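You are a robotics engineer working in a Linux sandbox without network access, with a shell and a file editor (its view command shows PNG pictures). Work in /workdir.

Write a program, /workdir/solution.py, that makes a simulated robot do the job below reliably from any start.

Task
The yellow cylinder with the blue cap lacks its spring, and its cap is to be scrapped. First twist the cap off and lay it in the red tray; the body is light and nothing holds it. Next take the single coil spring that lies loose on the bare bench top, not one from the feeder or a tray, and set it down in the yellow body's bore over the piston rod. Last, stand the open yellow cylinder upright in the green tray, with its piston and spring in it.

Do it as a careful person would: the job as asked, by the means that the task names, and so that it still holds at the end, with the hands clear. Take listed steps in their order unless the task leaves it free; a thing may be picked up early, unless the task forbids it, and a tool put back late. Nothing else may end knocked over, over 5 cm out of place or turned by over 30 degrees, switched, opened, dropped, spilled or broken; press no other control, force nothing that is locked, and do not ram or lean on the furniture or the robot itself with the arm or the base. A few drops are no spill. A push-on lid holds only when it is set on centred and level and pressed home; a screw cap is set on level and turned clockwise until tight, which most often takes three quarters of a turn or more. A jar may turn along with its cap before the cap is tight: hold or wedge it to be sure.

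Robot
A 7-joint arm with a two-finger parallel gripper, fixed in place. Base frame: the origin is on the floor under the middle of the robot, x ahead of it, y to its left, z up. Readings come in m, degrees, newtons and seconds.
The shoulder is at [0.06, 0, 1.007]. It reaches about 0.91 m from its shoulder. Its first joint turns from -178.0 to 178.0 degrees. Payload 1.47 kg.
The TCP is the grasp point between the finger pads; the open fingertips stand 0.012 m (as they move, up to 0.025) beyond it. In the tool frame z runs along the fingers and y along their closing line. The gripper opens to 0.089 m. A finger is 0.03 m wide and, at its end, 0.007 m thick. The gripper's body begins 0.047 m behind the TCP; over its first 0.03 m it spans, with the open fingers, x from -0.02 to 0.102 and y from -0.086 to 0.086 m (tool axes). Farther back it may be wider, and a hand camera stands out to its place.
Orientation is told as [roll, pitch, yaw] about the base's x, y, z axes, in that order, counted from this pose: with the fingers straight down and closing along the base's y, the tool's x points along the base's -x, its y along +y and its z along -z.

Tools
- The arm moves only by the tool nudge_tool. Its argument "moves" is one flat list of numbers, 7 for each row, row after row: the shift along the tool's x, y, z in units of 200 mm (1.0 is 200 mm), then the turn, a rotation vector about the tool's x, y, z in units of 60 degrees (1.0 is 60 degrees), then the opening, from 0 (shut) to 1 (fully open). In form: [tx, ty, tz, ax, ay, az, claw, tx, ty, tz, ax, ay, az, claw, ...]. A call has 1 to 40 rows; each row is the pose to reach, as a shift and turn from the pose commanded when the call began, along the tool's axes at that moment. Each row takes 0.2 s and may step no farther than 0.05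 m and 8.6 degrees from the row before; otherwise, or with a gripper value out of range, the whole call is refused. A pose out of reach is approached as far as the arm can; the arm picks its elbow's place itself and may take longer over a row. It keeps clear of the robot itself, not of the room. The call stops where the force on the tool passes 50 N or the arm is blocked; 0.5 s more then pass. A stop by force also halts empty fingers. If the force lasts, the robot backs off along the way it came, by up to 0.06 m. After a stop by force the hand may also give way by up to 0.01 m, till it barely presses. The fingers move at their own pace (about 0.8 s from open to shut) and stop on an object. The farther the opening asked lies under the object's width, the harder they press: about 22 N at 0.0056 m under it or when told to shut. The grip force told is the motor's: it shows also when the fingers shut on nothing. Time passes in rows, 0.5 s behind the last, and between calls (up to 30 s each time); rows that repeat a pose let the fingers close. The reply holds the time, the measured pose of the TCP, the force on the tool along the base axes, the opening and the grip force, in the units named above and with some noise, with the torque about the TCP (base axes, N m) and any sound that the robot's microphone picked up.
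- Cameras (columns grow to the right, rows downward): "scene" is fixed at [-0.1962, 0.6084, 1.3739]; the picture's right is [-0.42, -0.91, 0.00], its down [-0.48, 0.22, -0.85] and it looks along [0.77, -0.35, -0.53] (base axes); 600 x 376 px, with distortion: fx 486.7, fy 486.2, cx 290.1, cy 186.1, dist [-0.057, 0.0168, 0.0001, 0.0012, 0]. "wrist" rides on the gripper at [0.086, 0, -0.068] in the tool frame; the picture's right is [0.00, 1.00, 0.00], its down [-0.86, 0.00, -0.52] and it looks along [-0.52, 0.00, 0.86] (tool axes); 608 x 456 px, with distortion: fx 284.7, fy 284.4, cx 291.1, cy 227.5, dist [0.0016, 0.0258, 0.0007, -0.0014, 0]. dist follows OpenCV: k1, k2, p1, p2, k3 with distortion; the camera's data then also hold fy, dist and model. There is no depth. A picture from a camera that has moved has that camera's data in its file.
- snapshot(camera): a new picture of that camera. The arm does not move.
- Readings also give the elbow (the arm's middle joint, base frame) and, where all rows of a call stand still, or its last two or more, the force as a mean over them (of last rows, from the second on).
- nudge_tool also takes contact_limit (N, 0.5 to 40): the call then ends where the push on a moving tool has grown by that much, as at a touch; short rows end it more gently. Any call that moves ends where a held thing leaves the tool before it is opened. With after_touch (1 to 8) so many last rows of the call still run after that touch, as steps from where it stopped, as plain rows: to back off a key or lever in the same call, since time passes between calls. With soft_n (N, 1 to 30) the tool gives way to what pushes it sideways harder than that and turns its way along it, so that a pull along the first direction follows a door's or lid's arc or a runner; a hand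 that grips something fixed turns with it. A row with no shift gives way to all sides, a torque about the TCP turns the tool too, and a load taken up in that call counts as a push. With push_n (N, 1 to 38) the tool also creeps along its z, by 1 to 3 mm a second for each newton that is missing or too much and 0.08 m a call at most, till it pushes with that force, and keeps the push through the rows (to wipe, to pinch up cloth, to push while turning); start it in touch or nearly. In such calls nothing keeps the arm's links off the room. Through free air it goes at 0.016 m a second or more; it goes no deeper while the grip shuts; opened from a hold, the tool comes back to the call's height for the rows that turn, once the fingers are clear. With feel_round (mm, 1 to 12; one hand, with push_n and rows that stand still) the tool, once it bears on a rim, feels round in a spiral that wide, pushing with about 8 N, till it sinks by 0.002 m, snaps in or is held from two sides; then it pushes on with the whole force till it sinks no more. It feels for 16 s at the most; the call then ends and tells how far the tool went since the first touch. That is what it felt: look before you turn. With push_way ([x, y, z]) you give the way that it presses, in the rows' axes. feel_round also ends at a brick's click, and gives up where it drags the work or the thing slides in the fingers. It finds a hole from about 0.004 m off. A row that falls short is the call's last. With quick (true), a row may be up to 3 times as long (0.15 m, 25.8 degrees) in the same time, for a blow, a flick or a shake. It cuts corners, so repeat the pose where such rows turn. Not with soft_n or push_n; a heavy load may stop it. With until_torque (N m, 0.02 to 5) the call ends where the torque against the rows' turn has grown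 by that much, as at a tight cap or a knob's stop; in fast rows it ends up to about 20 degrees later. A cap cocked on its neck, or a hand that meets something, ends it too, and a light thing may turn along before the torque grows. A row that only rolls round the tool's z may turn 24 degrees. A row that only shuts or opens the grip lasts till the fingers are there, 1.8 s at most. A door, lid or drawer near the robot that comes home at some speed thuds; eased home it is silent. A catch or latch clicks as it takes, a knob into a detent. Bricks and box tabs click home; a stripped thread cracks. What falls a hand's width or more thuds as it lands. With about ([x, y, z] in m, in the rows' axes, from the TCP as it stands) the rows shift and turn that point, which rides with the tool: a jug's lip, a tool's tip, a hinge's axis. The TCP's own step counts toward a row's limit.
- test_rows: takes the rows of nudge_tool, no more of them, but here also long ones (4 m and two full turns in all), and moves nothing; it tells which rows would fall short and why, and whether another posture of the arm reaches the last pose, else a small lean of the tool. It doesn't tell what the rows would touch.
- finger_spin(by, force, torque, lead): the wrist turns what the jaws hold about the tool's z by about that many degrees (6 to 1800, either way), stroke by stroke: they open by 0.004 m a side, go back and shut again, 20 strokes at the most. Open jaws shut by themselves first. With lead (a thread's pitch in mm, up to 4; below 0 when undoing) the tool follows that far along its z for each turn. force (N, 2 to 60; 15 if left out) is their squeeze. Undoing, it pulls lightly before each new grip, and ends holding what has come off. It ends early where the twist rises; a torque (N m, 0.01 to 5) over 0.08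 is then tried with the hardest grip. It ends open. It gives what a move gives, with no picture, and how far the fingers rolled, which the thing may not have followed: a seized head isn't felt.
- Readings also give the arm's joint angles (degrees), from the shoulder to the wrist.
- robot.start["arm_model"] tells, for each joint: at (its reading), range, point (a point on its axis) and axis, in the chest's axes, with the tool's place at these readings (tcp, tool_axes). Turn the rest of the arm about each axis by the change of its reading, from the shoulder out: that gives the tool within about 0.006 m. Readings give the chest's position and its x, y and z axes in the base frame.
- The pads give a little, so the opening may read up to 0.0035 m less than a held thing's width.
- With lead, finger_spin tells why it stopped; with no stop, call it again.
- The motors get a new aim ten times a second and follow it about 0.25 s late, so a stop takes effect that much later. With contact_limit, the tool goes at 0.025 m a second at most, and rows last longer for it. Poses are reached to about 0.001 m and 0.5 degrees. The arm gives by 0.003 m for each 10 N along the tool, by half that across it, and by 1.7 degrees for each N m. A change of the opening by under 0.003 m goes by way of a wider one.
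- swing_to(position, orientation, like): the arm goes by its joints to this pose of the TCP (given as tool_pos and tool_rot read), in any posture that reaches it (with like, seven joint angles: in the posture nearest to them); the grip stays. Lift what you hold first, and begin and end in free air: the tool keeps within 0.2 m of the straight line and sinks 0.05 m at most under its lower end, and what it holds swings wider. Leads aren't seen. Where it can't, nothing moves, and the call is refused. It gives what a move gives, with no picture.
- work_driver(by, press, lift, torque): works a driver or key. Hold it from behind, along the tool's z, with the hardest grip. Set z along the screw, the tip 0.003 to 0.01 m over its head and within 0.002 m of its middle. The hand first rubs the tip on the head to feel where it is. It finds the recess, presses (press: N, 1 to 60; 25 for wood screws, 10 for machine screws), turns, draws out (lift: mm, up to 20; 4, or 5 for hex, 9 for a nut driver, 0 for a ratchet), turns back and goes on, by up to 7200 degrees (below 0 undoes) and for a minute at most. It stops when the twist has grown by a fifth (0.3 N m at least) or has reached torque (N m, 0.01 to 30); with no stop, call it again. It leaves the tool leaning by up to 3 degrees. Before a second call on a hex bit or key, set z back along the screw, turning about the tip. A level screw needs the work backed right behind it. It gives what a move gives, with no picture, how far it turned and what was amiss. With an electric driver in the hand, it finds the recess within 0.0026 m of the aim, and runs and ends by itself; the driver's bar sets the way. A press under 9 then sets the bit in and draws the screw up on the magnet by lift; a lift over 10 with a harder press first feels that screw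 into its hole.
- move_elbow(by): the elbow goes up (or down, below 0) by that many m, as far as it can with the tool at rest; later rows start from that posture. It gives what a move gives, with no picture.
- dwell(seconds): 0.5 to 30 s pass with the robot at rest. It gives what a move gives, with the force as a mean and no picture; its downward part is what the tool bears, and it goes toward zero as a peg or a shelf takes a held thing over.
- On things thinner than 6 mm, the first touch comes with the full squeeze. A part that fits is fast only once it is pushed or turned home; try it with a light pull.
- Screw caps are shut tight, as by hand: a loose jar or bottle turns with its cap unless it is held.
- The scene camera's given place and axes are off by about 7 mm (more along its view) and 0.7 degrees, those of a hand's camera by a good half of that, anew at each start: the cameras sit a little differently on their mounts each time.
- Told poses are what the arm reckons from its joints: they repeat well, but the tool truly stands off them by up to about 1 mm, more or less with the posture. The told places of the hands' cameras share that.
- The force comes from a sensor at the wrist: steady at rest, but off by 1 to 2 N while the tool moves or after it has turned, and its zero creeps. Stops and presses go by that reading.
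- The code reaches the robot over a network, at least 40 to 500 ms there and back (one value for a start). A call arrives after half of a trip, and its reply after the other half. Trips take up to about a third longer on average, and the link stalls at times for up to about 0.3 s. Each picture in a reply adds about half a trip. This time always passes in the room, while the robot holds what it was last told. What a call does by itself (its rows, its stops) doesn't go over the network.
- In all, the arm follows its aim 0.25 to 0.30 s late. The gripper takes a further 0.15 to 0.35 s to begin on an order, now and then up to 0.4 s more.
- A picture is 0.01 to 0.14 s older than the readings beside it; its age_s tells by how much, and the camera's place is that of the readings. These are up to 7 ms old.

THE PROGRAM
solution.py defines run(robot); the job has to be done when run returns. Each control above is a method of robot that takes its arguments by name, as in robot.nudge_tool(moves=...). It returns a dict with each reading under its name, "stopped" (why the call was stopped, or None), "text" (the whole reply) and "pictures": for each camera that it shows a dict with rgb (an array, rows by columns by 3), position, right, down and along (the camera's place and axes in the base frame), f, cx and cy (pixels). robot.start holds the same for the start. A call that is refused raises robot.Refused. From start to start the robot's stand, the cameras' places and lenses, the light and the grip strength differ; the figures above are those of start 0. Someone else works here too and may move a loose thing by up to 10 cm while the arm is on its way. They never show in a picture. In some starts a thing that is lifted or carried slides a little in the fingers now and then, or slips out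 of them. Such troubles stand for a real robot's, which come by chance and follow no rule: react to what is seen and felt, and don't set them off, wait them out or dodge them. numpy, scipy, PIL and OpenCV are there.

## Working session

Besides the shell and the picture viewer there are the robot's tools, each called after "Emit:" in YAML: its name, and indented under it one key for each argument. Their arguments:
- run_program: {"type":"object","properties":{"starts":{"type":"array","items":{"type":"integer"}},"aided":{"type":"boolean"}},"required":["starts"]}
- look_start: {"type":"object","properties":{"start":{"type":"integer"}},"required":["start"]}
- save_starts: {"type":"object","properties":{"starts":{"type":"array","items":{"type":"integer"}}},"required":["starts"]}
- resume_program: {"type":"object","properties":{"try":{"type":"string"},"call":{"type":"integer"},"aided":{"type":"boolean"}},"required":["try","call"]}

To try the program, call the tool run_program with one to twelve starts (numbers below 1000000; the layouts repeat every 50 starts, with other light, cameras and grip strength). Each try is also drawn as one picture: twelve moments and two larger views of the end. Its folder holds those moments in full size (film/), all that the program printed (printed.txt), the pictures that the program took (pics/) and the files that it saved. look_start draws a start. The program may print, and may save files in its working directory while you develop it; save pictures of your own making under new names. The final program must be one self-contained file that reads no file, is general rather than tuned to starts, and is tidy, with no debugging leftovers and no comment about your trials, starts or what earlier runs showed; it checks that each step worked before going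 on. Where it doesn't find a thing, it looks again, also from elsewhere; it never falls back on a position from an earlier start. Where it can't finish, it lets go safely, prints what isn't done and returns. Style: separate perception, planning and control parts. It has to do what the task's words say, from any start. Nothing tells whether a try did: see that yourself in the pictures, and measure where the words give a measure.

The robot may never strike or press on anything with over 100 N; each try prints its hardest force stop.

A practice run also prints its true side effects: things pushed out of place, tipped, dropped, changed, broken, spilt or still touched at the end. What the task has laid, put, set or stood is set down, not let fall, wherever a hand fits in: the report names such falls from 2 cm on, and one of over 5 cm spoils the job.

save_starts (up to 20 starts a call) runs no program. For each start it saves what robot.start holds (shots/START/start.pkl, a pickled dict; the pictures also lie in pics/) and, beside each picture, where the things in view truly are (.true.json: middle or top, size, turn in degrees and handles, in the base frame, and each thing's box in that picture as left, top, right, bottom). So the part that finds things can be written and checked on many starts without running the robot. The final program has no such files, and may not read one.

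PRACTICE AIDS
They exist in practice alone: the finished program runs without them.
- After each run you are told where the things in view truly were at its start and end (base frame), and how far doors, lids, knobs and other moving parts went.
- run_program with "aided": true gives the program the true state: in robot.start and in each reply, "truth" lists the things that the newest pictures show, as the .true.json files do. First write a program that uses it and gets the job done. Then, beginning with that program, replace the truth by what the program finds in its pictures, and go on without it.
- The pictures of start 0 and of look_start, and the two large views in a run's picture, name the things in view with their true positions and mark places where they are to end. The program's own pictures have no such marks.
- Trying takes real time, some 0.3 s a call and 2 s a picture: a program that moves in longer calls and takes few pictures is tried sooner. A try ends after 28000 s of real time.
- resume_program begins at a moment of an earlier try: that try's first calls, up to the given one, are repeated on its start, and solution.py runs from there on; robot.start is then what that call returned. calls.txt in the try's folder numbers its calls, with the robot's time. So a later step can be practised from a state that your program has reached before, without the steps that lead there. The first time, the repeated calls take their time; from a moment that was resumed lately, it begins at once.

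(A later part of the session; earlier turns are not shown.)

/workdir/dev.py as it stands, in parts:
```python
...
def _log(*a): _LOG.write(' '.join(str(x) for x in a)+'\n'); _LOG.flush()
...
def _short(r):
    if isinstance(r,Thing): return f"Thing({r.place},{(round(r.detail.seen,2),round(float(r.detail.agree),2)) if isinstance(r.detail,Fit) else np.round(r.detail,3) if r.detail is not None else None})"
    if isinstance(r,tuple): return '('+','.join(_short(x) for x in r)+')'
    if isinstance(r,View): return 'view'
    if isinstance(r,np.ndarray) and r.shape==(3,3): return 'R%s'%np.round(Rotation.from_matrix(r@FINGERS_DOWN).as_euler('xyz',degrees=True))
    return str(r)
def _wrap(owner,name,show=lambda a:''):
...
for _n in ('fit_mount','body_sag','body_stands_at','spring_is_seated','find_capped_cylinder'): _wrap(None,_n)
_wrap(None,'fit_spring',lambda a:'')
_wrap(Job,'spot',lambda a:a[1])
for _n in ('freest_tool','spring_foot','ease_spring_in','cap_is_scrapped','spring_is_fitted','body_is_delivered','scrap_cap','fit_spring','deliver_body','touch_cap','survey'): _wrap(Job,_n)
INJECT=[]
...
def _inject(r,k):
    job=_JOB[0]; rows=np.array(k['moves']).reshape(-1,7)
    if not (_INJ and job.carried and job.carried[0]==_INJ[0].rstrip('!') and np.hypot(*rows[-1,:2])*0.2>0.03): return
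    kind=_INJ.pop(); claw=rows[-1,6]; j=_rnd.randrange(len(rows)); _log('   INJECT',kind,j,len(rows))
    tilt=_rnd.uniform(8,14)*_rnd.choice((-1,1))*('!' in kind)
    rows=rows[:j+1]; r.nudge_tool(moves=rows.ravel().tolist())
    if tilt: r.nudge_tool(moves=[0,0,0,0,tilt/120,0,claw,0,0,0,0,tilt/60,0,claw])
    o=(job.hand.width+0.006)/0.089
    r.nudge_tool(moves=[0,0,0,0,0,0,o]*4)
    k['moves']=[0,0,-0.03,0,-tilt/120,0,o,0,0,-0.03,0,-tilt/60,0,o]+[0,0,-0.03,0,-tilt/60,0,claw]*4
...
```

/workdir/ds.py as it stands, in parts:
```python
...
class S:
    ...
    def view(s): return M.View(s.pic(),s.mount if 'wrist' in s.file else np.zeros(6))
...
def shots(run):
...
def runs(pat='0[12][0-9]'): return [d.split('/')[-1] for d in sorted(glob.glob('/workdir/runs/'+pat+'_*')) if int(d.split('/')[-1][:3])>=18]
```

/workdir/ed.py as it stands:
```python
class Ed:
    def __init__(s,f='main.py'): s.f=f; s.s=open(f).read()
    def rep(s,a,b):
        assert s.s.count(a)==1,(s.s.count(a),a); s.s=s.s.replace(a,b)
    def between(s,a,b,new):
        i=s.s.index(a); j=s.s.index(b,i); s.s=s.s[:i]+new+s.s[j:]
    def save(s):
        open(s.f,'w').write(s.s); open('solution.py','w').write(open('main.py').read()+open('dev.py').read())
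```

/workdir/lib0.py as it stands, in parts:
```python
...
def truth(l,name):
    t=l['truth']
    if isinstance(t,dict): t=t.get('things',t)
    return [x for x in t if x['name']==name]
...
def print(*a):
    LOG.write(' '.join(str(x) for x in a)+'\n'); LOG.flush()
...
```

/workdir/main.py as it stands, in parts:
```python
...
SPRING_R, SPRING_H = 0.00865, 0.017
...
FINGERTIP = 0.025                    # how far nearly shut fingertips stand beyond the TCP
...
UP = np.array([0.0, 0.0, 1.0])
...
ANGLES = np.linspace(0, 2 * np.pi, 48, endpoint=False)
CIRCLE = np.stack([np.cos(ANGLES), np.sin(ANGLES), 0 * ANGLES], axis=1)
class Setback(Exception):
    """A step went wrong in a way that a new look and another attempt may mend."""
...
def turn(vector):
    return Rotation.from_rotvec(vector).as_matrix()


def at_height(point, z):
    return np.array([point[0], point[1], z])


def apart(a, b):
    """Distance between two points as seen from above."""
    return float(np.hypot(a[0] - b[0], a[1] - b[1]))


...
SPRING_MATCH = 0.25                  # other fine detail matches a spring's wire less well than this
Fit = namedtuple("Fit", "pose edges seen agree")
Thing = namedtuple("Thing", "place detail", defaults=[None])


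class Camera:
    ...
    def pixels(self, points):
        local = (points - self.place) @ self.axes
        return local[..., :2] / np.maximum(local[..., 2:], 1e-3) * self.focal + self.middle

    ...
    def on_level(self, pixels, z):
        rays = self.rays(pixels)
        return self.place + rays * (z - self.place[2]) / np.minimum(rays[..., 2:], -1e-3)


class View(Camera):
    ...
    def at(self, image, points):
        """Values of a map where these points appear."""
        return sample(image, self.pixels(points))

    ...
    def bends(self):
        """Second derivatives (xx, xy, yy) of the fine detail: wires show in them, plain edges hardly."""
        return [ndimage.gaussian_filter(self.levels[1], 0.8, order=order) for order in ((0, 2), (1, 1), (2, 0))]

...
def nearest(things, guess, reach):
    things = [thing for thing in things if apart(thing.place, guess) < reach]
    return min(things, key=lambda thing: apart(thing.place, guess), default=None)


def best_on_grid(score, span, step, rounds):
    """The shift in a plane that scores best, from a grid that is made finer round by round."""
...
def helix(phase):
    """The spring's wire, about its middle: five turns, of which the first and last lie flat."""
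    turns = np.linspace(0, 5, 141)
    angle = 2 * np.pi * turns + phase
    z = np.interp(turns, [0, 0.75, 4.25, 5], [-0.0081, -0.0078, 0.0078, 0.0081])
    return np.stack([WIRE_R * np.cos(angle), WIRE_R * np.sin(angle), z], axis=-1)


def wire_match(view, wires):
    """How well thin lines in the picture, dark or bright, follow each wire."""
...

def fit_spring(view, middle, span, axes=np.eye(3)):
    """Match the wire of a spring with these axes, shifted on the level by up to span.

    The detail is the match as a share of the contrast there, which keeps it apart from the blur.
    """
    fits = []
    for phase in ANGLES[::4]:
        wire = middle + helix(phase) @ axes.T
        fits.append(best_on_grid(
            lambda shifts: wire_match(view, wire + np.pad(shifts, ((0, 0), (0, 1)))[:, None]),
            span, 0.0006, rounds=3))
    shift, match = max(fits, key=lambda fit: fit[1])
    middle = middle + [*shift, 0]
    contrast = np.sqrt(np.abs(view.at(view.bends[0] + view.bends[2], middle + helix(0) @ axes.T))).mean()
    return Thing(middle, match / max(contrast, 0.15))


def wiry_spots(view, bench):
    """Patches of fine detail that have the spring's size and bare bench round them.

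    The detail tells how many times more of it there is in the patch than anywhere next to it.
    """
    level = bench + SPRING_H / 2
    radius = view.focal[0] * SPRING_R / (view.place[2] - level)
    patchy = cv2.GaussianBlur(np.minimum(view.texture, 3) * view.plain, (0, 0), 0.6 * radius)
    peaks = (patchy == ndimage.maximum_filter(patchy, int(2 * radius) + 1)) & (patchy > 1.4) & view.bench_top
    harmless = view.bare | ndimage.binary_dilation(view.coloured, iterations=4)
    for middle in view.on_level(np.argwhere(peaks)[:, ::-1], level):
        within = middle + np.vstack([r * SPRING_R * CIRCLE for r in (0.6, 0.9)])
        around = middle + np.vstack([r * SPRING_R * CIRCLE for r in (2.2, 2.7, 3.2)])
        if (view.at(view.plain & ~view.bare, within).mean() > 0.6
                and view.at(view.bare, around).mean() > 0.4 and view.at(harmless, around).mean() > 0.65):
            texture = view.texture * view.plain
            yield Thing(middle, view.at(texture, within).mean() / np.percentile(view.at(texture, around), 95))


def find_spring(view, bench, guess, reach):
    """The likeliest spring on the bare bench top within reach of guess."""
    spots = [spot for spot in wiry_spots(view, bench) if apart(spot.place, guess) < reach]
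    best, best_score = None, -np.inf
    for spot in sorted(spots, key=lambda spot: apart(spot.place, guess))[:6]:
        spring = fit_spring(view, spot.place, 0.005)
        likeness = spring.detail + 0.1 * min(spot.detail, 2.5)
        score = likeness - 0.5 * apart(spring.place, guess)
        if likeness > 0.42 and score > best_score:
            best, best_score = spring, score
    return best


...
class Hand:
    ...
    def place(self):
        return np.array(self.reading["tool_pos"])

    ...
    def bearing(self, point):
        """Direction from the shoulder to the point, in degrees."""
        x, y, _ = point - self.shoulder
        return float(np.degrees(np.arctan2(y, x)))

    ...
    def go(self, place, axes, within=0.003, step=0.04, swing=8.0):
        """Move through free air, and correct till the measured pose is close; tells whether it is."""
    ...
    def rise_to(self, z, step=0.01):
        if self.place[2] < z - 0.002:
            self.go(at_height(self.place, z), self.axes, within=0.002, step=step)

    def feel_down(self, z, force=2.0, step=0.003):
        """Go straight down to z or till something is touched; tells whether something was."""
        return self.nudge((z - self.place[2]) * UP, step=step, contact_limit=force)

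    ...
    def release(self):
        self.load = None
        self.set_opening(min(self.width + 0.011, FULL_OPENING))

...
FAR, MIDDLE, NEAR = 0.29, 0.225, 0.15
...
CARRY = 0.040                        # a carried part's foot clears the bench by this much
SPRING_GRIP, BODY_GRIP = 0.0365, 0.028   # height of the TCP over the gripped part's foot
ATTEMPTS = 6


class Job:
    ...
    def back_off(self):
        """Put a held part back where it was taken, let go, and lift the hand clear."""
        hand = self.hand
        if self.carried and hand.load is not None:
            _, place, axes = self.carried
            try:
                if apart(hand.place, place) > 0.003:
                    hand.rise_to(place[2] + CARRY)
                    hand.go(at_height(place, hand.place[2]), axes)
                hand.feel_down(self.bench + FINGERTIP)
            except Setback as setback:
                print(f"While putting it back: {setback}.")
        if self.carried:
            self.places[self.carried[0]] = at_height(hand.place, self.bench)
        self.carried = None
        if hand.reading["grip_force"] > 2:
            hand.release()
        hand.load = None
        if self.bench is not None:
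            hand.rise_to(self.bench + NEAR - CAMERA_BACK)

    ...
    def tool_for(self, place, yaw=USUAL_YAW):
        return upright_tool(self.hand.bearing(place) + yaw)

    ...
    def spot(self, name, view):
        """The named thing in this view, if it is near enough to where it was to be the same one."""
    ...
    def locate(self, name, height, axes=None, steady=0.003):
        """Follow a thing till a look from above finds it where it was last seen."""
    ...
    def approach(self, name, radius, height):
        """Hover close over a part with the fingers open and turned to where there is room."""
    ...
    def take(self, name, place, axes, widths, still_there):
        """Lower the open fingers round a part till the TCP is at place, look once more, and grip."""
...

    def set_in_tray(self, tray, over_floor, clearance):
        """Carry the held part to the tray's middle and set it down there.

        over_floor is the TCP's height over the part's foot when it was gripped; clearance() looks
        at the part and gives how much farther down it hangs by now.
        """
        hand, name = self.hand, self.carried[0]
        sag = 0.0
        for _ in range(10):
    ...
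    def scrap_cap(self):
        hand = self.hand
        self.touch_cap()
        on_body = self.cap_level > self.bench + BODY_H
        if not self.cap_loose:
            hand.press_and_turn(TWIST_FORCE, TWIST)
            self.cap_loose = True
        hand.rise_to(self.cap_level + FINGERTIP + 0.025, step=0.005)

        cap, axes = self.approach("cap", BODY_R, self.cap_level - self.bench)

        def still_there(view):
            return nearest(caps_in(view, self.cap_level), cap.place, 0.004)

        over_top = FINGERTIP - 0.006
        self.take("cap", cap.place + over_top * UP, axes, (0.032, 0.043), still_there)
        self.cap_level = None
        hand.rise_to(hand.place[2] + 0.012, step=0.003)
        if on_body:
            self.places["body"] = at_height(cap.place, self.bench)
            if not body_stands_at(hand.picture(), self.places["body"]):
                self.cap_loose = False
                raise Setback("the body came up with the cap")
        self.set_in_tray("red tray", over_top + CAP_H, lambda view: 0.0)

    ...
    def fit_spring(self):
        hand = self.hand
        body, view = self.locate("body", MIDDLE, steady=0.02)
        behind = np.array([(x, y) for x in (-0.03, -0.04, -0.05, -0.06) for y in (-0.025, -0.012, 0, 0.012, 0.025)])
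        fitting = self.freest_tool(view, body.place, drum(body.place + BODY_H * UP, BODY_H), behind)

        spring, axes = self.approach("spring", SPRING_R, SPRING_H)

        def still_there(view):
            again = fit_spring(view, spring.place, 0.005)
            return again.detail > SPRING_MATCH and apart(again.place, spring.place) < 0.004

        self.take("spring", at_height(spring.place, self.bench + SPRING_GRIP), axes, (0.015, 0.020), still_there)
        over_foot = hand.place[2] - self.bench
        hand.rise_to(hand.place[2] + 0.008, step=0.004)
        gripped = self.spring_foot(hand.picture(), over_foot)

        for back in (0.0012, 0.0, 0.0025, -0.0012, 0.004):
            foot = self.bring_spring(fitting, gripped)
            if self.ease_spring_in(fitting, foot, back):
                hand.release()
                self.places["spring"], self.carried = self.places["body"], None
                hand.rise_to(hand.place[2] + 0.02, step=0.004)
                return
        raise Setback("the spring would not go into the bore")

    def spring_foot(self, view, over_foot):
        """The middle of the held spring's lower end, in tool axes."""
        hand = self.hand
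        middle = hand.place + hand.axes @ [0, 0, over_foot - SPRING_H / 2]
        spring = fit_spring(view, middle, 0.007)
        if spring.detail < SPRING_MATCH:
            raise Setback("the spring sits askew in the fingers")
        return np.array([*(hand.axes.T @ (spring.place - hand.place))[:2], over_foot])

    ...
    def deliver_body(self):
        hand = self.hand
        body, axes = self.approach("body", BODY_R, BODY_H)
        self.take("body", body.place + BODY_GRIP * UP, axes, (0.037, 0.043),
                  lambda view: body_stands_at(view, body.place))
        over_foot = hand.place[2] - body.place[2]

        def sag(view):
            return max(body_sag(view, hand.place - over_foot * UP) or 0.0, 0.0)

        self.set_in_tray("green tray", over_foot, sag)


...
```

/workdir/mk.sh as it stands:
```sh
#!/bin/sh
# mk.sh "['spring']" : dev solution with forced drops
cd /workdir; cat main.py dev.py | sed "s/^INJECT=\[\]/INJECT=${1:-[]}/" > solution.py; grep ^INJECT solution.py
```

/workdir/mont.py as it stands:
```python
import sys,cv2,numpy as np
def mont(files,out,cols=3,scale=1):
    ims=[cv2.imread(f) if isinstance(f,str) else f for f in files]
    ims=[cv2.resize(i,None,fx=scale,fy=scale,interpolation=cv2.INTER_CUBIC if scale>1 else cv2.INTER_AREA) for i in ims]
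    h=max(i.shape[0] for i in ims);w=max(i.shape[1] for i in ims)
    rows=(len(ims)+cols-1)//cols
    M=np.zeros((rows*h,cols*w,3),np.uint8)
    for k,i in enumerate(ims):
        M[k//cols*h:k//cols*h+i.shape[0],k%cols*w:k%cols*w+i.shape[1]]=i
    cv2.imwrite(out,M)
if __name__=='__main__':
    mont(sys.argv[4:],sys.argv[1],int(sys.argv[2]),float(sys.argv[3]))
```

View /workdir/v/a.png

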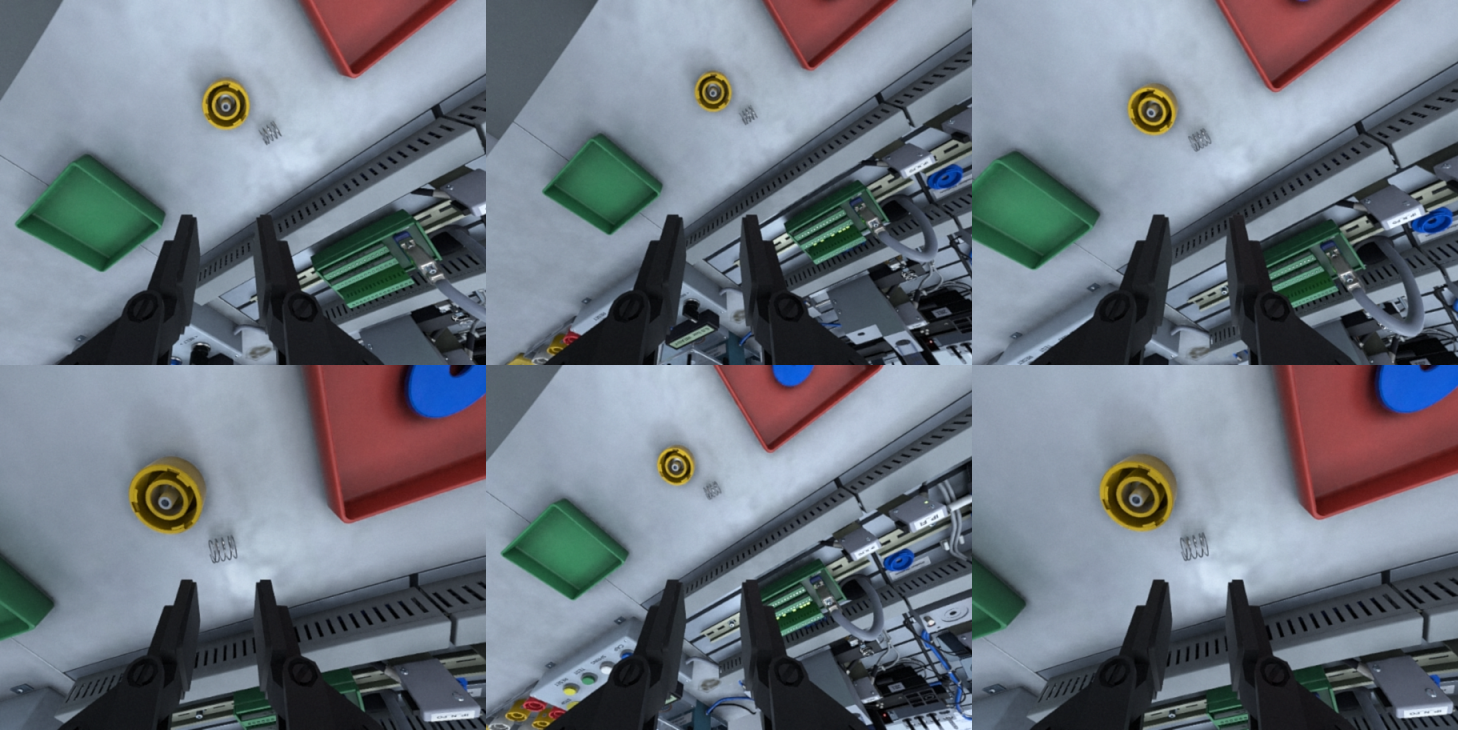

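```bash
cd /workdir; cat > t19.py <<'EOF'
from ds import *
from multiprocessing import Pool
def st(view,middle):
    disc=middle+np.vstack([r*M.SPRING_R*M.CIRCLE for r in (0.2,0.4,0.6,0.8,1.0)])
    xx,xy,yy=(view.at(b,disc) for b in view.bends)
    a=np.angle(((xx-yy+2j*xy)*np.sign(xx+yy)).sum())/2
    way=view.on_level(view.pixels(middle)+[np.cos(a),np.sin(a)],middle[2])-middle
    return np.degrees(np.arctan2(way[1],way[0]))%180
def lie(v,p,d):
    a=np.radians(d); ax=np.array([np.cos(a),np.sin(a),0]); return M.fit_spring(v,p,0.005,M.turn(np.cross(M.UP,ax)*np.pi/2))
def work(s):
    v=s.view()
    sp=M.nearest(M.wiry_spots(v,s.bench),s.truth['spring'],0.015)
    if not sp: return f'{s.run} {s.n} missed'
    up=M.fit_spring(v,sp.place,0.005); d=st(v,sp.place)
    L=[(lie(v,sp.place,k),k) for k in ((d-10,d,d+10) if s.tilt['spring']=='0' else list(range(0,180,10))+[d])]
    b=max(L,key=lambda x:x[0].detail)
    return f"{s.run} {s.n} z{s.pos[2]-.79:.3f} t{s.tilt['spring']} iso {sp.detail:.1f} up {up.detail:.2f} st {d:.0f} {L[-1][0].detail:.2f} best {b[1]:.0f} {b[0].detail:.2f} err {1000*M.apart(b[0].place,s.truth['spring']):.1f}"
if __name__=='__main__':
    S=[s for s in shots('021_start0') if s.n>88 and any('spot spring' in l for l in s.lines)][::3]
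    for r in runs()[::2]: S+=[s for s in shots(r) if any('spot spring' in l for l in s.lines) and s.tilt.get('spring')=='0'][1:3]
    for r in Pool(2).map(work,S): print(r)
EOF
time python3 t19.py
```

```text
021_start0 96 z0.157 t90 iso 3.4 up 0.17 st 126 0.48 best 120 0.49 err 0.9
021_start0 102 z0.082 t90 iso 3.7 up 0.16 st 133 0.50 best 130 0.57 err 0.3
021_start0 107 z0.083 t90 iso 3.7 up 0.17 st 126 0.54 best 130 0.59 err 0.6
021_start0 113 z0.221 t90 iso 2.9 up 0.24 st 127 0.28 best 120 0.33 err 3.5
021_start0 119 z0.083 t90 iso 3.5 up 0.19 st 127 0.55 best 127 0.55 err 0.9
021_start0 137 z0.081 t90 iso 3.4 up 0.22 st 118 0.38 best 130 0.50 err 1.2
021_start0 153 z0.082 t90 iso 3.4 up 0.26 st 128 0.53 best 128 0.53 err 0.2
021_start0 159 z0.082 t90 iso 3.5 up 0.18 st 121 0.37 best 130 0.48 err 0.7
021_start0 175 z0.082 t90 iso 3.5 up 0.19 st 121 0.42 best 130 0.49 err 0.3
021_start0 180 z0.082 t90 iso 3.4 up 0.18 st 122 0.36 best 130 0.47 err 0.9
021_start0 185 z0.082 t90 iso 3.5 up 0.19 st 116 0.37 best 130 0.47 err 0.3
021_start0 197 z0.082 t90 iso 3.6 up 0.21 st 116 0.39 best 130 0.49 err 0.0
018_start10 72 z0.158 t0 iso 3.1 up 0.47 st 174 0.30 best 164 0.31 err 1.8
018_start10 74 z0.083 t0 iso 3.3 up 0.56 st 170 0.42 best 170 0.44 err 1.6
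019_start11 66 z0.222 t0 iso 2.0 up 0.37 st 150 0.23 best 140 0.33 err 2.7
019_start11 68 z0.158 t0 iso 2.1 up 0.40 st 172 0.33 best 182 0.33 err 1.7
019_start13 65 z0.158 t0 iso 2.7 up 0.46 st 153 0.29 best 163 0.29 err 6.8
019_start13 67 z0.082 t0 iso 2.9 up 0.51 st 163 0.37 best 173 0.37 err 1.9
019_start15 71 z0.157 t0 iso 2.9 up 0.46 st 171 0.35 best 171 0.37 err 1.7
019_start15 73 z0.083 t0 iso 3.2 up 0.55 st 168 0.37 best 168 0.45 err 1.0
019_start17 66 z0.158 t0 iso 3.6 up 0.48 st 177 0.29 best 177 0.33 err 1.0
019_start17 68 z0.082 t0 iso 4.1 up 0.67 st 169 0.45 best 179 0.45 err 1.7
019_start19 66 z0.158 t0 iso 3.8 up 0.51 st 163 0.32 best 173 0.32 err 3.6
019_start19 68 z0.082 t0 iso 4.5 up 0.70 st 164 0.39 best 164 0.40 err 2.4
019_start28 71 z0.157 t0 iso 2.5 up 0.50 st 175 0.34 best 185 0.34 err 3.1
019_start28 73 z0.081 t0 iso 2.7 up 0.55 st 166 0.36 best 166 0.38 err 1.3
020_start21 75 z0.155 t0 iso 3.0 up 0.45 st 10 0.24 best 10 0.32 err 5.5
020_start21 77 z0.082 t0 iso 3.4 up 0.55 st 20 0.47 best 20 0.48 err 1.5
020_start23 66 z0.157 t0 iso 4.0 up 0.48 st 178 0.32 best 178 0.38 err 1.1
020_start23 68 z0.082 t0 iso 4.1 up 0.58 st 167 0.40 best 167 0.44 err 1.1
020_start25 68 z0.157 t0 iso 3.0 up 0.43 st 161 0.31 best 161 0.32 err 3.3
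020_start25 70 z0.083 t0 iso 3.1 up 0.51 st 173 0.40 best 163 0.44 err 2.2
020_start27 72 z0.158 t0 iso 3.3 up 0.39 st 175 0.28 best 175 0.34 err 3.0
020_start27 74 z0.082 t0 iso 2.8 up 0.40 st 139 0.40 best 139 0.41 err 0.7
020_start30 69 z0.157 t0 iso 2.9 up 0.44 st 173 0.34 best 173 0.35 err 2.1
020_start30 71 z0.082 t0 iso 2.7 up 0.50 st 171 0.42 best 171 0.43 err 1.9
020_start32 71 z0.157 t0 iso 3.7 up 0.53 st 168 0.31 best 168 0.35 err 2.0
020_start32 73 z0.083 t0 iso 3.7 up 0.66 st 173 0.39 best 183 0.39 err 2.1
021_start0 67 z0.157 t0 iso 3.2 up 0.53 st 176 0.30 best 176 0.33 err 0.6
021_start0 71 missed
021_start2 67 z0.157 t0 iso 2.8 up 0.54 st 4 0.32 best -6 0.36 err 1.1
021_start2 69 z0.084 t0 iso 3.3 up 0.64 st 170 0.44 best 180 0.44 err 1.0
021_start4 69 z0.156 t0 iso 3.4 up 0.43 st 0 0.32 best 0 0.33 err 2.6
021_start4 71 z0.082 t0 iso 3.7 up 0.55 st 166 0.44 best 166 0.46 err 1.6
real	0m19.337s
user	0m36.261s
sys	0m0.253s
```

```bash
cd /workdir && cat > /tmp/e3.py <<'EOF'
from ed import Ed
e=Ed()
e.rep('''Thing = namedtuple("Thing", "place detail", defaults=[None])
''','''Thing = namedtuple("Thing", "place detail", defaults=[None])
Spring = namedtuple("Spring", "place axis match")
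''')
e.between('''def fit_spring(view''','''def wiry_spots(''','''def fit_spring(view, middle, span, axis=UP):
    """Match the wire of a spring with an upright or level axis, shifted on the level by up to span.

    The match is given as a share of the contrast there, which keeps it apart from the blur.
    """
    axes = turn(np.cross(UP, axis) * np.pi / 2)
    fits = []
    for phase in ANGLES[::4]:
        wire = middle + helix(phase) @ axes.T
        fits.append(best_on_grid(
            lambda shifts: wire_match(view, wire + np.pad(shifts, ((0, 0), (0, 1)))[:, None]),
            span, 0.0006, rounds=3))
    shift, match = max(fits, key=lambda fit: fit[1])
    middle = middle + [*shift, 0]
    contrast = np.sqrt(np.abs(view.at(view.bends[0] + view.bends[2], middle + helix(0) @ axes.T))).mean()
    return Spring(middle, axis, match / max(contrast, 0.15))


def spring_is_at(view, spring):
    again = fit_spring(view, spring.place, 0.005, spring.axis)
    return again.match > SPRING_MATCH and apart(again.place, spring.place) < 0.004


''')
e.rep('''        likeness = spring.detail + 0.1 * min(spot.detail, 2.5)
''','''        if spring.match < 0.35 and spot.detail > 1.5:
            lying = max((fit_spring(view, spot.place, 0.003, axis) for axis in CIRCLE[:24]), key=lambda fit: fit.match)
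            if lying.match > spring.match + 0.1:
                spring = lying
        likeness = spring.match + 0.1 * min(spot.detail, 2.5)
''')
e.rep('''    """The likeliest spring on the bare bench top within reach of guess."""''','''    """The likeliest spring, standing or lying, on the bare bench top within reach of guess."""''')
e.between('''        spring, axes = self.approach("spring", SPRING_R, SPRING_H)
''','''        over_foot = hand.place[2] - self.bench
''','''        spring, axes = self.approach("spring", SPRING_R, SPRING_H)
        self.places.setdefault("free spot", spring.place)
        if spring.axis @ UP < 0.5:
            self.stand_spring_up(spring)
            spring, axes = self.approach("spring", SPRING_R, SPRING_H)
            if spring.axis @ UP < 0.5:
                raise Setback("the spring has fallen over again")
        self.take("spring", at_height(spring.place, self.bench + SPRING_GRIP), axes, SPRING_WIDTHS,
                  lambda view: spring_is_at(view, spring))
''')
e.rep('''    def spring_foot(self, view, over_foot):''','''    def stand_spring_up(self, spring):
        """Take the lying spring by one end, tip it past its balance, and set it down on the other."""
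        hand = self.hand
        direction = np.degrees(np.arctan2(spring.axis[1], spring.axis[0])) - hand.bearing(spring.place)
        axes = self.tool_for(spring.place, (direction + 20) % 180 - 200)
        spring, _ = self.locate("spring", NEAR, axes)
        grip = at_height(spring.place + 0.011 * axes[:, 0], self.bench + FINGERTIP + 0.002)
        self.take("spring", grip, axes, SPRING_WIDTHS, lambda view: spring_is_at(view, spring))

        over = at_height(self.places["free spot"], grip[2] + CARRY)
        level = self.tool_for(over, -180)
        hand.rise_to(over[2])
        hand.go(over, level, step=0.025)
        if not hand.go(over - 0.02 * UP, level @ turn([0, np.radians(60), 0])):
            raise Setback("the hand cannot lean far enough here")
        hand.feel_down(self.bench + FINGERTIP)
        self.let_go()
        hand.rise_to(over[2])
        hand.go(over + 0.02 * UP, level)

    def spring_foot(self, view, over_foot):''')
e.rep('''        if spring.detail < SPRING_MATCH:''','''        if spring.match < SPRING_MATCH:''')
e.rep('''SPRING_GRIP, BODY_GRIP = 0.0365, 0.028   # height of the TCP over the gripped part's foot
''','''SPRING_GRIP, BODY_GRIP = 0.0365, 0.028   # height of the TCP over the gripped part's foot
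CAP_WIDTHS, SPRING_WIDTHS, BODY_WIDTHS = (0.032, 0.043), (0.015, 0.020), (0.037, 0.043)
''')
e.rep('''axes, (0.032, 0.043), still_there)''','''axes, CAP_WIDTHS, still_there)''')
e.rep('''axes, (0.037, 0.043),''','''axes, BODY_WIDTHS,''')
e.rep('''    def set_in_tray(self''','''    def let_go(self):
        self.places[self.carried[0]], self.carried = at_height(self.hand.place, self.bench), None
        self.hand.release()

    def set_in_tray(self''')
e.rep('''        hand.release()
        self.places[name], self.carried = at_height(hand.place, self.bench), None
''','''        self.let_go()
''')
e.rep('''                hand.release()
                self.places["spring"], self.carried = self.places["body"], None
''','''                self.let_go()
''')
e.save()
s=open('dev.py').read()
s=s.replace('''    if isinstance(r,tuple): return''','''    if isinstance(r,Spring): return f"Thing({r.place},{r.match:.3f}) ax{np.round(r.axis,2)}"
    if isinstance(r,tuple): return''')
s=s.replace("_wrap(None,'fit_spring',lambda a:'')\n","_wrap(None,'spring_is_at')\n").replace("('freest_tool',","('freest_tool','stand_spring_up',")
s=s.replace('''    if not (_INJ and job.carried and''','''    if _INJ==['perch'] and job.carried and job.carried[0]=='spring' and 'contact_limit' in k and job.hand.axes[2,2]>-0.995:
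        _INJ.pop(); claw=rows[-1,6]; o=(job.hand.width+0.006)/0.089; d=[_rnd.uniform(-.003,.003)/.2,_rnd.uniform(-.003,.003)/.2]; _log('   INJECT perch',np.array(d)*200)
        r.nudge_tool(moves=[*d,-_rnd.uniform(0,0.02),0,0,0,claw]); r.nudge_tool(moves=[0,0,0,0,0,0,o]*4)
        k.pop('contact_limit'); k['moves']=[0,0,-0.1,0,0,0,o]*3+[0,0,-0.1,0,0,0,claw]*4
        return
    if not (_INJ and job.carried and''')
s=s.replace("tilt=_rnd.uniform(8,14)*_rnd.choice((-1,1))*('!' in kind)","tilt=_rnd.uniform(13,17)*_rnd.choice((-1,1))*('!' in kind)")
open('dev.py','w').write(s)
EOF
PYTHONPATH=. python3 /tmp/e3.py; ./mk.sh "['spring!','spring!','perch']"; python3 -c "import solution"
```

```text
INJECT=['spring!','spring!','perch']
```

Emit:
run_program:
  starts: [0,1,2,3,4,5]
  aided: true

```text
start 0: the program ran to its end; ended at 236 s after 217 calls; force stops 0; side effects: none; picture: runs/022_start0/film.png
truly, at the start (base frame, m): finished narrow-bore cylinder middle [0.417, 0.446, 0.802], turned -45.0 degrees; coil spring middle [0.445, 0.361, 0.798], turned -45.0 degrees; yellow finished cylinder bore top [0.417, 0.446, 0.793], turned -75.0 degrees; good tray top [0.558, 0.304, 0.793], turned -45.0 degrees; cylinder cap middle [0.417, 0.446, 0.814], turned -45.0 degrees; parts tray middle [0.558, 0.304, 0.802], turned -45.0 degrees; narrow piston middle [0.417, 0.446, 0.804], turned -75.0 degrees; parts tray middle [0.311, 0.552, 0.802], turned -45.0 degrees
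truly, at the end (base frame, m): finished narrow-bore cylinder middle [0.417, 0.448, 0.802], turned -39.0 degrees; coil spring middle [0.541, 0.485, 0.798], turned -36.0 degrees; yellow finished cylinder bore top [0.417, 0.448, 0.793], turned -69.0 degrees; good tray top [0.558, 0.304, 0.793], turned -45.0 degrees; narrow piston middle [0.417, 0.448, 0.804], turned -69.0 degrees; cylinder cap middle [0.311, 0.553, 0.799], turned 98.0 degrees; parts tray middle [0.311, 0.552, 0.802], turned -45.0 degrees; parts tray middle [0.558, 0.304, 0.802], turned -45.0 degrees; belt switch middle [0.776, 0.43, 0.849], turned to 0.0 degrees (shut -50.0, open 50.0); fallen cylinder cap middle [0.514, 0.782, 0.795], turned -25.0 degrees; spring shuttle middle [0.72, 0.772, 0.81], slid to 0.0 (shut 0.0, open 0.069); coil spring middle [0.691, 0.801, 0.819], turned -45.0 degrees
truly, parts that move: cap feed button slides from 0 (shut) to 4 (open) mm: -0 at the start, -0 to -0 on the way, -0 at the end; belt switch turns from -50 (shut) to 50 (open) degrees: 0 at the start, 0 to 0 on the way, 0 at the end; spring feed button slides from 0 (shut) to 4 (open) mm: -0 at the start, -0 to -0 on the way, -0 at the end; air valve turns from 0 (shut) to 90 (open) degrees: 90 at the start, 90 to 90 on the way, 90 at the end; test button slides from 0 (shut) to 4 (open) mm: -0 at the start, -0 to -0 on the way, -0 at the end; spring shuttle slides from 0 (shut) to 69 (open) mm: 0 at the start, 0 to 0 on the way, 0 at the end; reset button slides from 0 (shut) to 4 (open) mm: -0 at the start, -0 to -0 on the way, -0 at the end; main switch turns from 0 (shut) to 90 (open) degrees: 90 at the start, 90 to 90 on the way, 90 at the end
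Trying again: the part slipped out of the fingers.
Trying again: the spring was not found.
Trying again: the spring was not found.
Trying again: the spring was not found.
Trying again: the spring was not found.
Trying again: the spring is out of reach.
Not done, as too many attempts failed: the spring is not in the bore; the cylinder is not in the green tray.

start 1: the program ran to its end; ended at 202 s after 168 calls; force stops 0; side effects: none; picture: runs/022_start1/film.png
truly, at the start (base frame, m): finished narrow-bore cylinder middle [0.523, 0.41, 0.802], turned -45.0 degrees; coil spring middle [0.551, 0.325, 0.798], turned -45.0 degrees; yellow finished cylinder bore top [0.523, 0.41, 0.793], turned -75.0 degrees; good tray top [0.665, 0.269, 0.793], turned -45.0 degrees; parts tray middle [0.665, 0.269, 0.802], turned -45.0 degrees; cylinder cap middle [0.523, 0.41, 0.814], turned -45.0 degrees
truly, at the end (base frame, m): finished narrow-bore cylinder middle [0.523, 0.41, 0.802], turned -38.0 degrees; coil spring middle [0.623, 0.331, 0.799], turned -174.0 degrees; yellow finished cylinder bore top [0.523, 0.41, 0.793], turned -68.0 degrees; good tray top [0.665, 0.269, 0.793], turned -45.0 degrees; narrow piston middle [0.523, 0.41, 0.804], turned -68.0 degrees; parts tray middle [0.665, 0.269, 0.802], turned -45.0 degrees; parts tray middle [0.417, 0.516, 0.802], turned -45.0 degrees; cap feed button middle [0.838, 0.35, 0.84], slid to -0.0 (shut 0.0, open 0.004); belt switch middle [0.882, 0.395, 0.849], turned to 0.0 degrees (shut -50.0, open 50.0); spring feed button middle [0.875, 0.314, 0.84], slid to -0.0 (shut 0.0, open 0.004); fallen cylinder cap middle [0.621, 0.746, 0.795], turned -25.0 degrees; air valve middle [0.928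, 0.35, 0.849], turned to 90.0 degrees (shut 0.0, open 90.0); spring shuttle middle [0.826, 0.737, 0.81], slid to 0.0 (shut 0.0, open 0.069)
truly, parts that move: cap feed button slides from 0 (shut) to 4 (open) mm: -0 at the start, -0 to -0 on the way, -0 at the end; belt switch turns from -50 (shut) to 50 (open) degrees: 0 at the start, 0 to 0 on the way, 0 at the end; spring feed button slides from 0 (shut) to 4 (open) mm: -0 at the start, -0 to -0 on the way, -0 at the end; air valve turns from 0 (shut) to 90 (open) degrees: 90 at the start, 90 to 90 on the way, 90 at the end; test button slides from 0 (shut) to 4 (open) mm: -0 at the start, -0 to -0 on the way, -0 at the end; spring shuttle slides from 0 (shut) to 69 (open) mm: 0 at the start, 0 to 0 on the way, 0 at the end; reset button slides from 0 (shut) to 4 (open) mm: -0 at the start, -0 to -0 on the way, -0 at the end; main switch turns from 0 (shut) to 90 (open) degrees: 90 at the start, 90 to 90 on the way, 90 at the end
Trying again: the part slipped out of the fingers.
Trying again: the fingers met something on their way down to the spring.
Trying again: the fingers met something on their way down to the spring.
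Trying again: the fingers met something on their way down to the spring.
Trying again: the fingers met something on their way down to the spring.
Trying again: the fingers met something on their way down to the spring.
Not done, as too many attempts failed: the spring is not in the bore; the cylinder is not in the green tray.

start 2: the program ran to its end; ended at 229 s after 154 calls; force stops 0; side effects: none; picture: runs/022_start2/film.png
truly, at the start (base frame, m): finished narrow-bore cylinder middle [0.452, 0.481, 0.802], turned -45.0 degrees; coil spring middle [0.481, 0.396, 0.798], turned -45.0 degrees; yellow finished cylinder bore top [0.452, 0.481, 0.793], turned -75.0 degrees; good tray top [0.594, 0.34, 0.793], turned -45.0 degrees; parts tray middle [0.346, 0.587, 0.802], turned -45.0 degrees; cylinder cap middle [0.452, 0.481, 0.814], turned -45.0 degrees
truly, at the end (base frame, m): finished narrow-bore cylinder middle [0.594, 0.34, 0.806], turned -58.0 degrees; coil spring middle [0.594, 0.341, 0.809], turned -17.0 degrees; yellow finished cylinder bore top [0.594, 0.34, 0.797], turned -88.0 degrees; good tray top [0.594, 0.34, 0.793], turned -45.0 degrees; narrow piston middle [0.594, 0.34, 0.808], turned -88.0 degrees; parts tray middle [0.594, 0.34, 0.802], turned -45.0 degrees; cap feed button middle [0.767, 0.421, 0.84], slid to -0.0 (shut 0.0, open 0.004); spring feed button middle [0.804, 0.384, 0.84], slid to -0.0 (shut 0.0, open 0.004); test button middle [0.841, 0.348, 0.84], slid to -0.0 (shut 0.0, open 0.004); belt switch middle [0.812, 0.466, 0.849], turned to 0.0 degrees (shut -50.0, open 50.0); air valve middle [0.857, 0.42, 0.849], turned to 90.0 degrees (shut 0.0, open 90.0); reset button middle [0.877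, 0.311, 0.84], slid to -0.0 (shut 0.0, open 0.004); main switch middle [0.902, 0.375, 0.849], turned to 90.0 degrees (shut 0.0, open 90.0); emergency stop middle [0.955, 0.315, 0.862], slid to 0.0 (shut 0.0, open 0.008); wide-bore cylinder body middle [0.989, 0.209, 0.806], turned -45.0 degrees
truly, parts that move: cap feed button slides from 0 (shut) to 4 (open) mm: -0 at the start, -0 to -0 on the way, -0 at the end; belt switch turns from -50 (shut) to 50 (open) degrees: 0 at the start, 0 to 0 on the way, 0 at the end; spring feed button slides from 0 (shut) to 4 (open) mm: -0 at the start, -0 to -0 on the way, -0 at the end; air valve turns from 0 (shut) to 90 (open) degrees: 90 at the start, 90 to 90 on the way, 90 at the end; test button slides from 0 (shut) to 4 (open) mm: -0 at the start, -0 to -0 on the way, -0 at the end; spring shuttle slides from 0 (shut) to 69 (open) mm: 0 at the start, 0 to 0 on the way, 0 at the end; reset button slides from 0 (shut) to 4 (open) mm: -0 at the start, -0 to -0 on the way, -0 at the end; main switch turns from 0 (shut) to 90 (open) degrees: 90 at the start, 90 to 90 on the way, 90 at the end
Trying again: the part slipped out of the fingers.
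Done: the cap lies in the red tray, and the cylinder with its spring stands in the green tray.

start 3: the program ran to its end; ended at 184 s after 159 calls; force stops 0; side effects: none; picture: runs/022_start3/film.png
truly, at the start (base frame, m): finished narrow-bore cylinder middle [0.523, 0.481, 0.802], turned -45.0 degrees; coil spring middle [0.552, 0.396, 0.798], turned -45.0 degrees; yellow finished cylinder bore top [0.523, 0.481, 0.793], turned -75.0 degrees; good tray top [0.665, 0.339, 0.793], turned -45.0 degrees; cylinder cap middle [0.523, 0.481, 0.814], turned -45.0 degrees; parts tray middle [0.665, 0.339, 0.802], turned -45.0 degrees; parts tray middle [0.417, 0.587, 0.802], turned -45.0 degrees
truly, at the end (base frame, m): finished narrow-bore cylinder middle [0.665, 0.338, 0.806], turned -57.0 degrees; coil spring middle [0.665, 0.338, 0.809], turned -35.0 degrees; yellow finished cylinder bore top [0.665, 0.338, 0.797], turned -87.0 degrees; good tray top [0.665, 0.339, 0.793], turned -45.0 degrees; narrow piston middle [0.665, 0.338, 0.808], turned -87.0 degrees; parts tray middle [0.665, 0.339, 0.802], turned -45.0 degrees; cap feed button middle [0.838, 0.421, 0.84], slid to -0.0 (shut 0.0, open 0.004); spring feed button middle [0.875, 0.384, 0.84], slid to -0.0 (shut 0.0, open 0.004); test button middle [0.911, 0.347, 0.84], slid to -0.0 (shut 0.0, open 0.004); belt switch middle [0.882, 0.465, 0.849], turned to 0.0 degrees (shut -50.0, open 50.0); air valve middle [0.928, 0.42, 0.849], turned to 90.0 degrees (shut 0.0, open 90.0); reset button middle [0.948, 0.31, 0.84], slid to -0.0 (shut 0.0, open 0.004); main switch middle [0.973, 0.375, 0.849], turned to 90.0 degrees (shut 0.0, open 90.0); emergency stop middle [1.026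, 0.315, 0.862], slid to 0.0 (shut 0.0, open 0.008); parts tray middle [0.417, 0.587, 0.802], turned -45.0 degrees; tester guard lid middle [1.056, 0.462, 0.849], turned to -0.0 degrees (shut 0.0, open 100.0)
truly, parts that move: cap feed button slides from 0 (shut) to 4 (open) mm: -0 at the start, -0 to -0 on the way, -0 at the end; belt switch turns from -50 (shut) to 50 (open) degrees: 0 at the start, 0 to 0 on the way, 0 at the end; spring feed button slides from 0 (shut) to 4 (open) mm: -0 at the start, -0 to -0 on the way, -0 at the end; air valve turns from 0 (shut) to 90 (open) degrees: 90 at the start, 90 to 90 on the way, 90 at the end; test button slides from 0 (shut) to 4 (open) mm: -0 at the start, -0 to -0 on the way, -0 at the end; main switch turns from 0 (shut) to 90 (open) degrees: 90 at the start, 90 to 90 on the way, 90 at the end; reset button slides from 0 (shut) to 4 (open) mm: -0 at the start, -0 to -0 on the way, -0 at the end; spring shuttle slides from 0 (shut) to 69 (open) mm: 0 at the start, 0 to 0 on the way, 0 at the end
Trying again: the part slipped out of the fingers.
Done: the cap lies in the red tray, and the cylinder with its spring stands in the green tray.

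start 4: the program ran to its end; ended at 267 s after 190 calls; force stops 0; side effects: none; picture: runs/022_start4/film.png
truly, at the start (base frame, m): finished narrow-bore cylinder middle [0.452, 0.41, 0.802], turned -45.0 degrees; coil spring middle [0.481, 0.325, 0.798], turned -45.0 degrees; yellow finished cylinder bore top [0.452, 0.41, 0.793], turned -75.0 degrees; good tray top [0.594, 0.269, 0.793], turned -45.0 degrees; parts tray middle [0.346, 0.516, 0.802], turned -45.0 degrees; cylinder cap middle [0.452, 0.41, 0.814], turned -45.0 degrees
truly, at the end (base frame, m): finished narrow-bore cylinder middle [0.454, 0.41, 0.802], turned -38.0 degrees; coil spring middle [0.557, 0.393, 0.799], turned -97.0 degrees; yellow finished cylinder bore top [0.454, 0.41, 0.793], turned -68.0 degrees; good tray top [0.594, 0.269, 0.793], turned -45.0 degrees; narrow piston middle [0.454, 0.41, 0.804], turned -68.0 degrees; cylinder cap middle [0.347, 0.517, 0.799], turned 100.0 degrees; parts tray middle [0.594, 0.269, 0.802], turned -45.0 degrees; parts tray middle [0.346, 0.516, 0.802], turned -45.0 degrees; cap feed button middle [0.767, 0.35, 0.84], slid to -0.0 (shut 0.0, open 0.004); belt switch middle [0.812, 0.395, 0.849], turned to 0.0 degrees (shut -50.0, open 50.0); spring feed button middle [0.804, 0.314, 0.84], slid to -0.0 (shut 0.0, open 0.004); fallen cylinder cap middle [0.55, 0.746, 0.795], turned -25.0 degrees; air valve middle [0.857, 0.35, 0.849], turned to 90.0 degrees (shut 0.0, open 90.0); test button middle [0.841, 0.277, 0.84], slid to -0.0 (shut 0.0, open 0.004); spring shuttle middle [0.755, 0.737, 0.81], slid to 0.0 (shut 0.0, open 0.069); coil spring middle [0.727, 0.765, 0.819], turned -45.0 degrees
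truly, parts that move: cap feed button slides from 0 (shut) to 4 (open) mm: -0 at the start, -0 to -0 on the way, -0 at the end; belt switch turns from -50 (shut) to 50 (open) degrees: 0 at the start, 0 to 0 on the way, 0 at the end; spring feed button slides from 0 (shut) to 4 (open) mm: -0 at the start, -0 to -0 on the way, -0 at the end; air valve turns from 0 (shut) to 90 (open) degrees: 90 at the start, 90 to 90 on the way, 90 at the end; test button slides from 0 (shut) to 4 (open) mm: -0 at the start, -0 to -0 on the way, -0 at the end; spring shuttle slides from 0 (shut) to 69 (open) mm: 0 at the start, 0 to 0 on the way, 0 at the end; reset button slides from 0 (shut) to 4 (open) mm: -0 at the start, -0 to -0 on the way, -0 at the end; main switch turns from 0 (shut) to 90 (open) degrees: 90 at the start, 90 to 90 on the way, 90 at the end
Trying again: the spring has moved.
Trying again: the part slipped out of the fingers.
Trying again: the fingers closed to 8 mm, which is not the part's width.
Trying again: the fingers closed to 9 mm, which is not the part's width.
Trying again: the fingers closed to 7 mm, which is not the part's width.
Trying again: the spring has moved.
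Not done, as too many attempts failed: the spring is not in the bore; the cylinder is not in the green tray.

start 5: the program ran to its end; ended at 248 s after 179 calls; force stops 0; side effects: none; picture: runs/022_start5/film.png
truly, at the start (base frame, m): finished narrow-bore cylinder middle [0.488, 0.446, 0.802], turned -45.0 degrees; coil spring middle [0.516, 0.361, 0.798], turned -45.0 degrees; yellow finished cylinder bore top [0.488, 0.446, 0.793], turned -75.0 degrees; good tray top [0.629, 0.304, 0.793], turned -45.0 degrees; parts tray middle [0.382, 0.552, 0.802], turned -45.0 degrees; cylinder cap middle [0.488, 0.446, 0.814], turned -45.0 degrees
truly, at the end (base frame, m): finished narrow-bore cylinder middle [0.629, 0.304, 0.806], turned -56.0 degrees; coil spring middle [0.629, 0.304, 0.809], turned -105.0 degrees; yellow finished cylinder bore top [0.629, 0.304, 0.797], turned -86.0 degrees; good tray top [0.629, 0.304, 0.793], turned -45.0 degrees; narrow piston middle [0.63, 0.304, 0.808], turned -86.0 degrees; parts tray middle [0.629, 0.304, 0.802], turned -45.0 degrees; cap feed button middle [0.802, 0.386, 0.84], slid to -0.0 (shut 0.0, open 0.004); spring feed button middle [0.839, 0.349, 0.84], slid to -0.0 (shut 0.0, open 0.004); test button middle [0.876, 0.312, 0.84], slid to -0.0 (shut 0.0, open 0.004); belt switch middle [0.847, 0.43, 0.849], turned to 0.0 degrees (shut -50.0, open 50.0); air valve middle [0.892, 0.385, 0.849], turned to 90.0 degrees (shut 0.0, open 90.0); reset button middle [0.913, 0.275, 0.84], slid to -0.0 (shut 0.0, open 0.004); main switch middle [0.937, 0.34, 0.849], turned to 90.0 degrees (shut 0.0, open 90.0); emergency stop middle [0.991, 0.28, 0.862], slid to 0.0 (shut 0.0, open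 0.008); cylinder cap middle [0.381, 0.552, 0.799], turned 98.0 degrees; parts tray middle [0.382, 0.552, 0.802], turned -45.0 degrees
truly, parts that move: cap feed button slides from 0 (shut) to 4 (open) mm: -0 at the start, -0 to -0 on the way, -0 at the end; belt switch turns from -50 (shut) to 50 (open) degrees: 0 at the start, 0 to 0 on the way, 0 at the end; spring feed button slides from 0 (shut) to 4 (open) mm: -0 at the start, -0 to -0 on the way, -0 at the end; air valve turns from 0 (shut) to 90 (open) degrees: 90 at the start, 90 to 90 on the way, 90 at the end; test button slides from 0 (shut) to 4 (open) mm: -0 at the start, -0 to -0 on the way, -0 at the end; spring shuttle slides from 0 (shut) to 69 (open) mm: 0 at the start, 0 to 0 on the way, 0 at the end; reset button slides from 0 (shut) to 4 (open) mm: -0 at the start, -0 to -0 on the way, -0 at the end; main switch turns from 0 (shut) to 90 (open) degrees: 90 at the start, 90 to 90 on the way, 90 at the end
Trying again: the spring has moved.
Trying again: the part slipped out of the fingers.
Done: the cap lies in the red tray, and the cylinder with its spring stands in the green tray.
```

```bash
cd /workdir; for s in 0 1 2 3 4 5; do echo "== $s"; grep -A14 INJECT runs/022_start$s/log.txt | grep -E "INJECT|snap" | head -2 | cut -c1-150;  grep -E "stand_spring_up|!!" runs/022_start$s/log.txt | cut -c1-60 | uniq -c | head -4; done; python3 - <<'EOF'
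from ds import *
from mont import mont
ims=[]
for r in (0,1,4):
    S=shots(f'022_start{r}')
    i=[k for k,s in enumerate(S) if any('INJECT' in l for l in s.lines)][0]
    S=[s for s in S[i+1:] if any('spot spring' in l or 'spring_is_at' in l for l in s.lines)][:8:2]
    print(r,[(s.n,s.truth.get('spring'),s.tilt.get('spring'),s.lines[0][2:60]) for s in S])
    for s in S:
        im=cv2.imread(s.file)
        if 'spring' in s.truth: cv2.circle(im,tuple(int(x) for x in s.view().pixels(s.truth['spring'])),28,(0,0,255),1)
        ims.append(im)
mont(ims,'v/a.png',4,0.62)
EOF
```

```text
== 0
   INJECT spring! 2 4
85 snap wrist  cylinder[0.417, 0.448, 0.802]t0 cap[0.311, 0.553, 0.799]t0 spring[0.459, 0.427, 0.798]t0
      1    !! fit_spring Setback('the part slipped out of the finger
      4    !! fit_spring Setback('the spring was not found')
      1    !! fit_spring Setback('the spring is out of reach')
== 1
   INJECT spring! 2 4
81 snap wrist  cylinder[0.523, 0.41, 0.802]t0 cap[0.416, 0.517, 0.799]t0 spring[0.623, 0.331, 0.799]t90
      1    !! fit_spring Setback('the part slipped out of the finger
      1    !! stand_spring_up Setback('the fingers met something on 
      1    !! fit_spring Setback('the fingers met something on their
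      1    !! stand_spring_up Setback('the fingers met something on 
== 2
   INJECT spring! 2 4
79 snap wrist  cylinder[0.453, 0.484, 0.802]t0 cap[0.347, 0.589, 0.799]t0 spring[0.498, 0.47, 0.798]t0
      1    !! fit_spring Setback('the part slipped out of the finger
== 3
   INJECT spring! 2 4
81 snap wrist  cylinder[0.522, 0.479, 0.802]t0 cap[0.415, 0.588, 0.799]t0 spring[0.597, 0.43, 0.798]t0
      1    !! fit_spring Setback('the part slipped out of the finger
== 4
   INJECT spring! 2 4
104 snap wrist  cylinder[0.454, 0.41, 0.802]t0 cap[0.347, 0.517, 0.799]t0 spring[0.556, 0.393, 0.799]t90
      1    !! fit_spring Setback('the spring has moved')
      1    !! fit_spring Setback('the part slipped out of the finger
      1    !! fit_spring Setback("the fingers closed to 8 mm, which 
      1    !! fit_spring Setback("the fingers closed to 9 mm, which 
== 5
   INJECT spring! 4 5
103 snap wrist  cylinder[0.487, 0.446, 0.802]t0 cap[0.381, 0.552, 0.799]t0 spring[0.547, 0.451, 0.798]t0
      1    !! fit_spring Setback('the spring has moved')
      1    !! fit_spring Setback('the part slipped out of the finger
0 [(92, array([0.541, 0.485, 0.798]), '0', 'spot spring None'), (95, array([0.541, 0.485, 0.798]), '0', 'spot spring None'), (99, array([0.541, 0.485, 0.798]), '0', 'spot spring None'), (103, array([0.541, 0.485, 0.798]), '0', 'spot spring None')]
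1 [(88, array([0.623, 0.331, 0.799]), '90', 'spot spring Thing([0.6236 0.3331 0.7987],0.381) ax[-0.13  '), (92, array([0.623, 0.331, 0.799]), '90', 'spot spring Thing([0.6233 0.3325 0.7987],0.513) ax[-0.13  '), (105, array([0.623, 0.331, 0.799]), '90', 'spot spring Thing([0.6237 0.3312 0.7987],0.392) ax[-0.26  '), (109, array([0.623, 0.331, 0.799]), '90', 'spot spring Thing([0.6237 0.332  0.7987],0.397) ax[0. 0. 1')]
4 [(111, array([0.556, 0.393, 0.799]), '90', 'spot spring Thing([0.5588 0.393  0.7986],0.398) ax[0. 0. 1'), (115, array([0.556, 0.393, 0.799]), '90', 'spot spring Thing([0.5573 0.3927 0.7986],0.423) ax[0. 0. 1'), (132, array([0.557, 0.392, 0.799]), '90', 'spot spring Thing([0.5568 0.392  0.7986],0.405) ax[-0.99  '), (135, array([0.557, 0.392, 0.799]), '90', 'spot spring Thing([0.5599 0.3907 0.7986],0.413) ax[0. 0. 1')]
```

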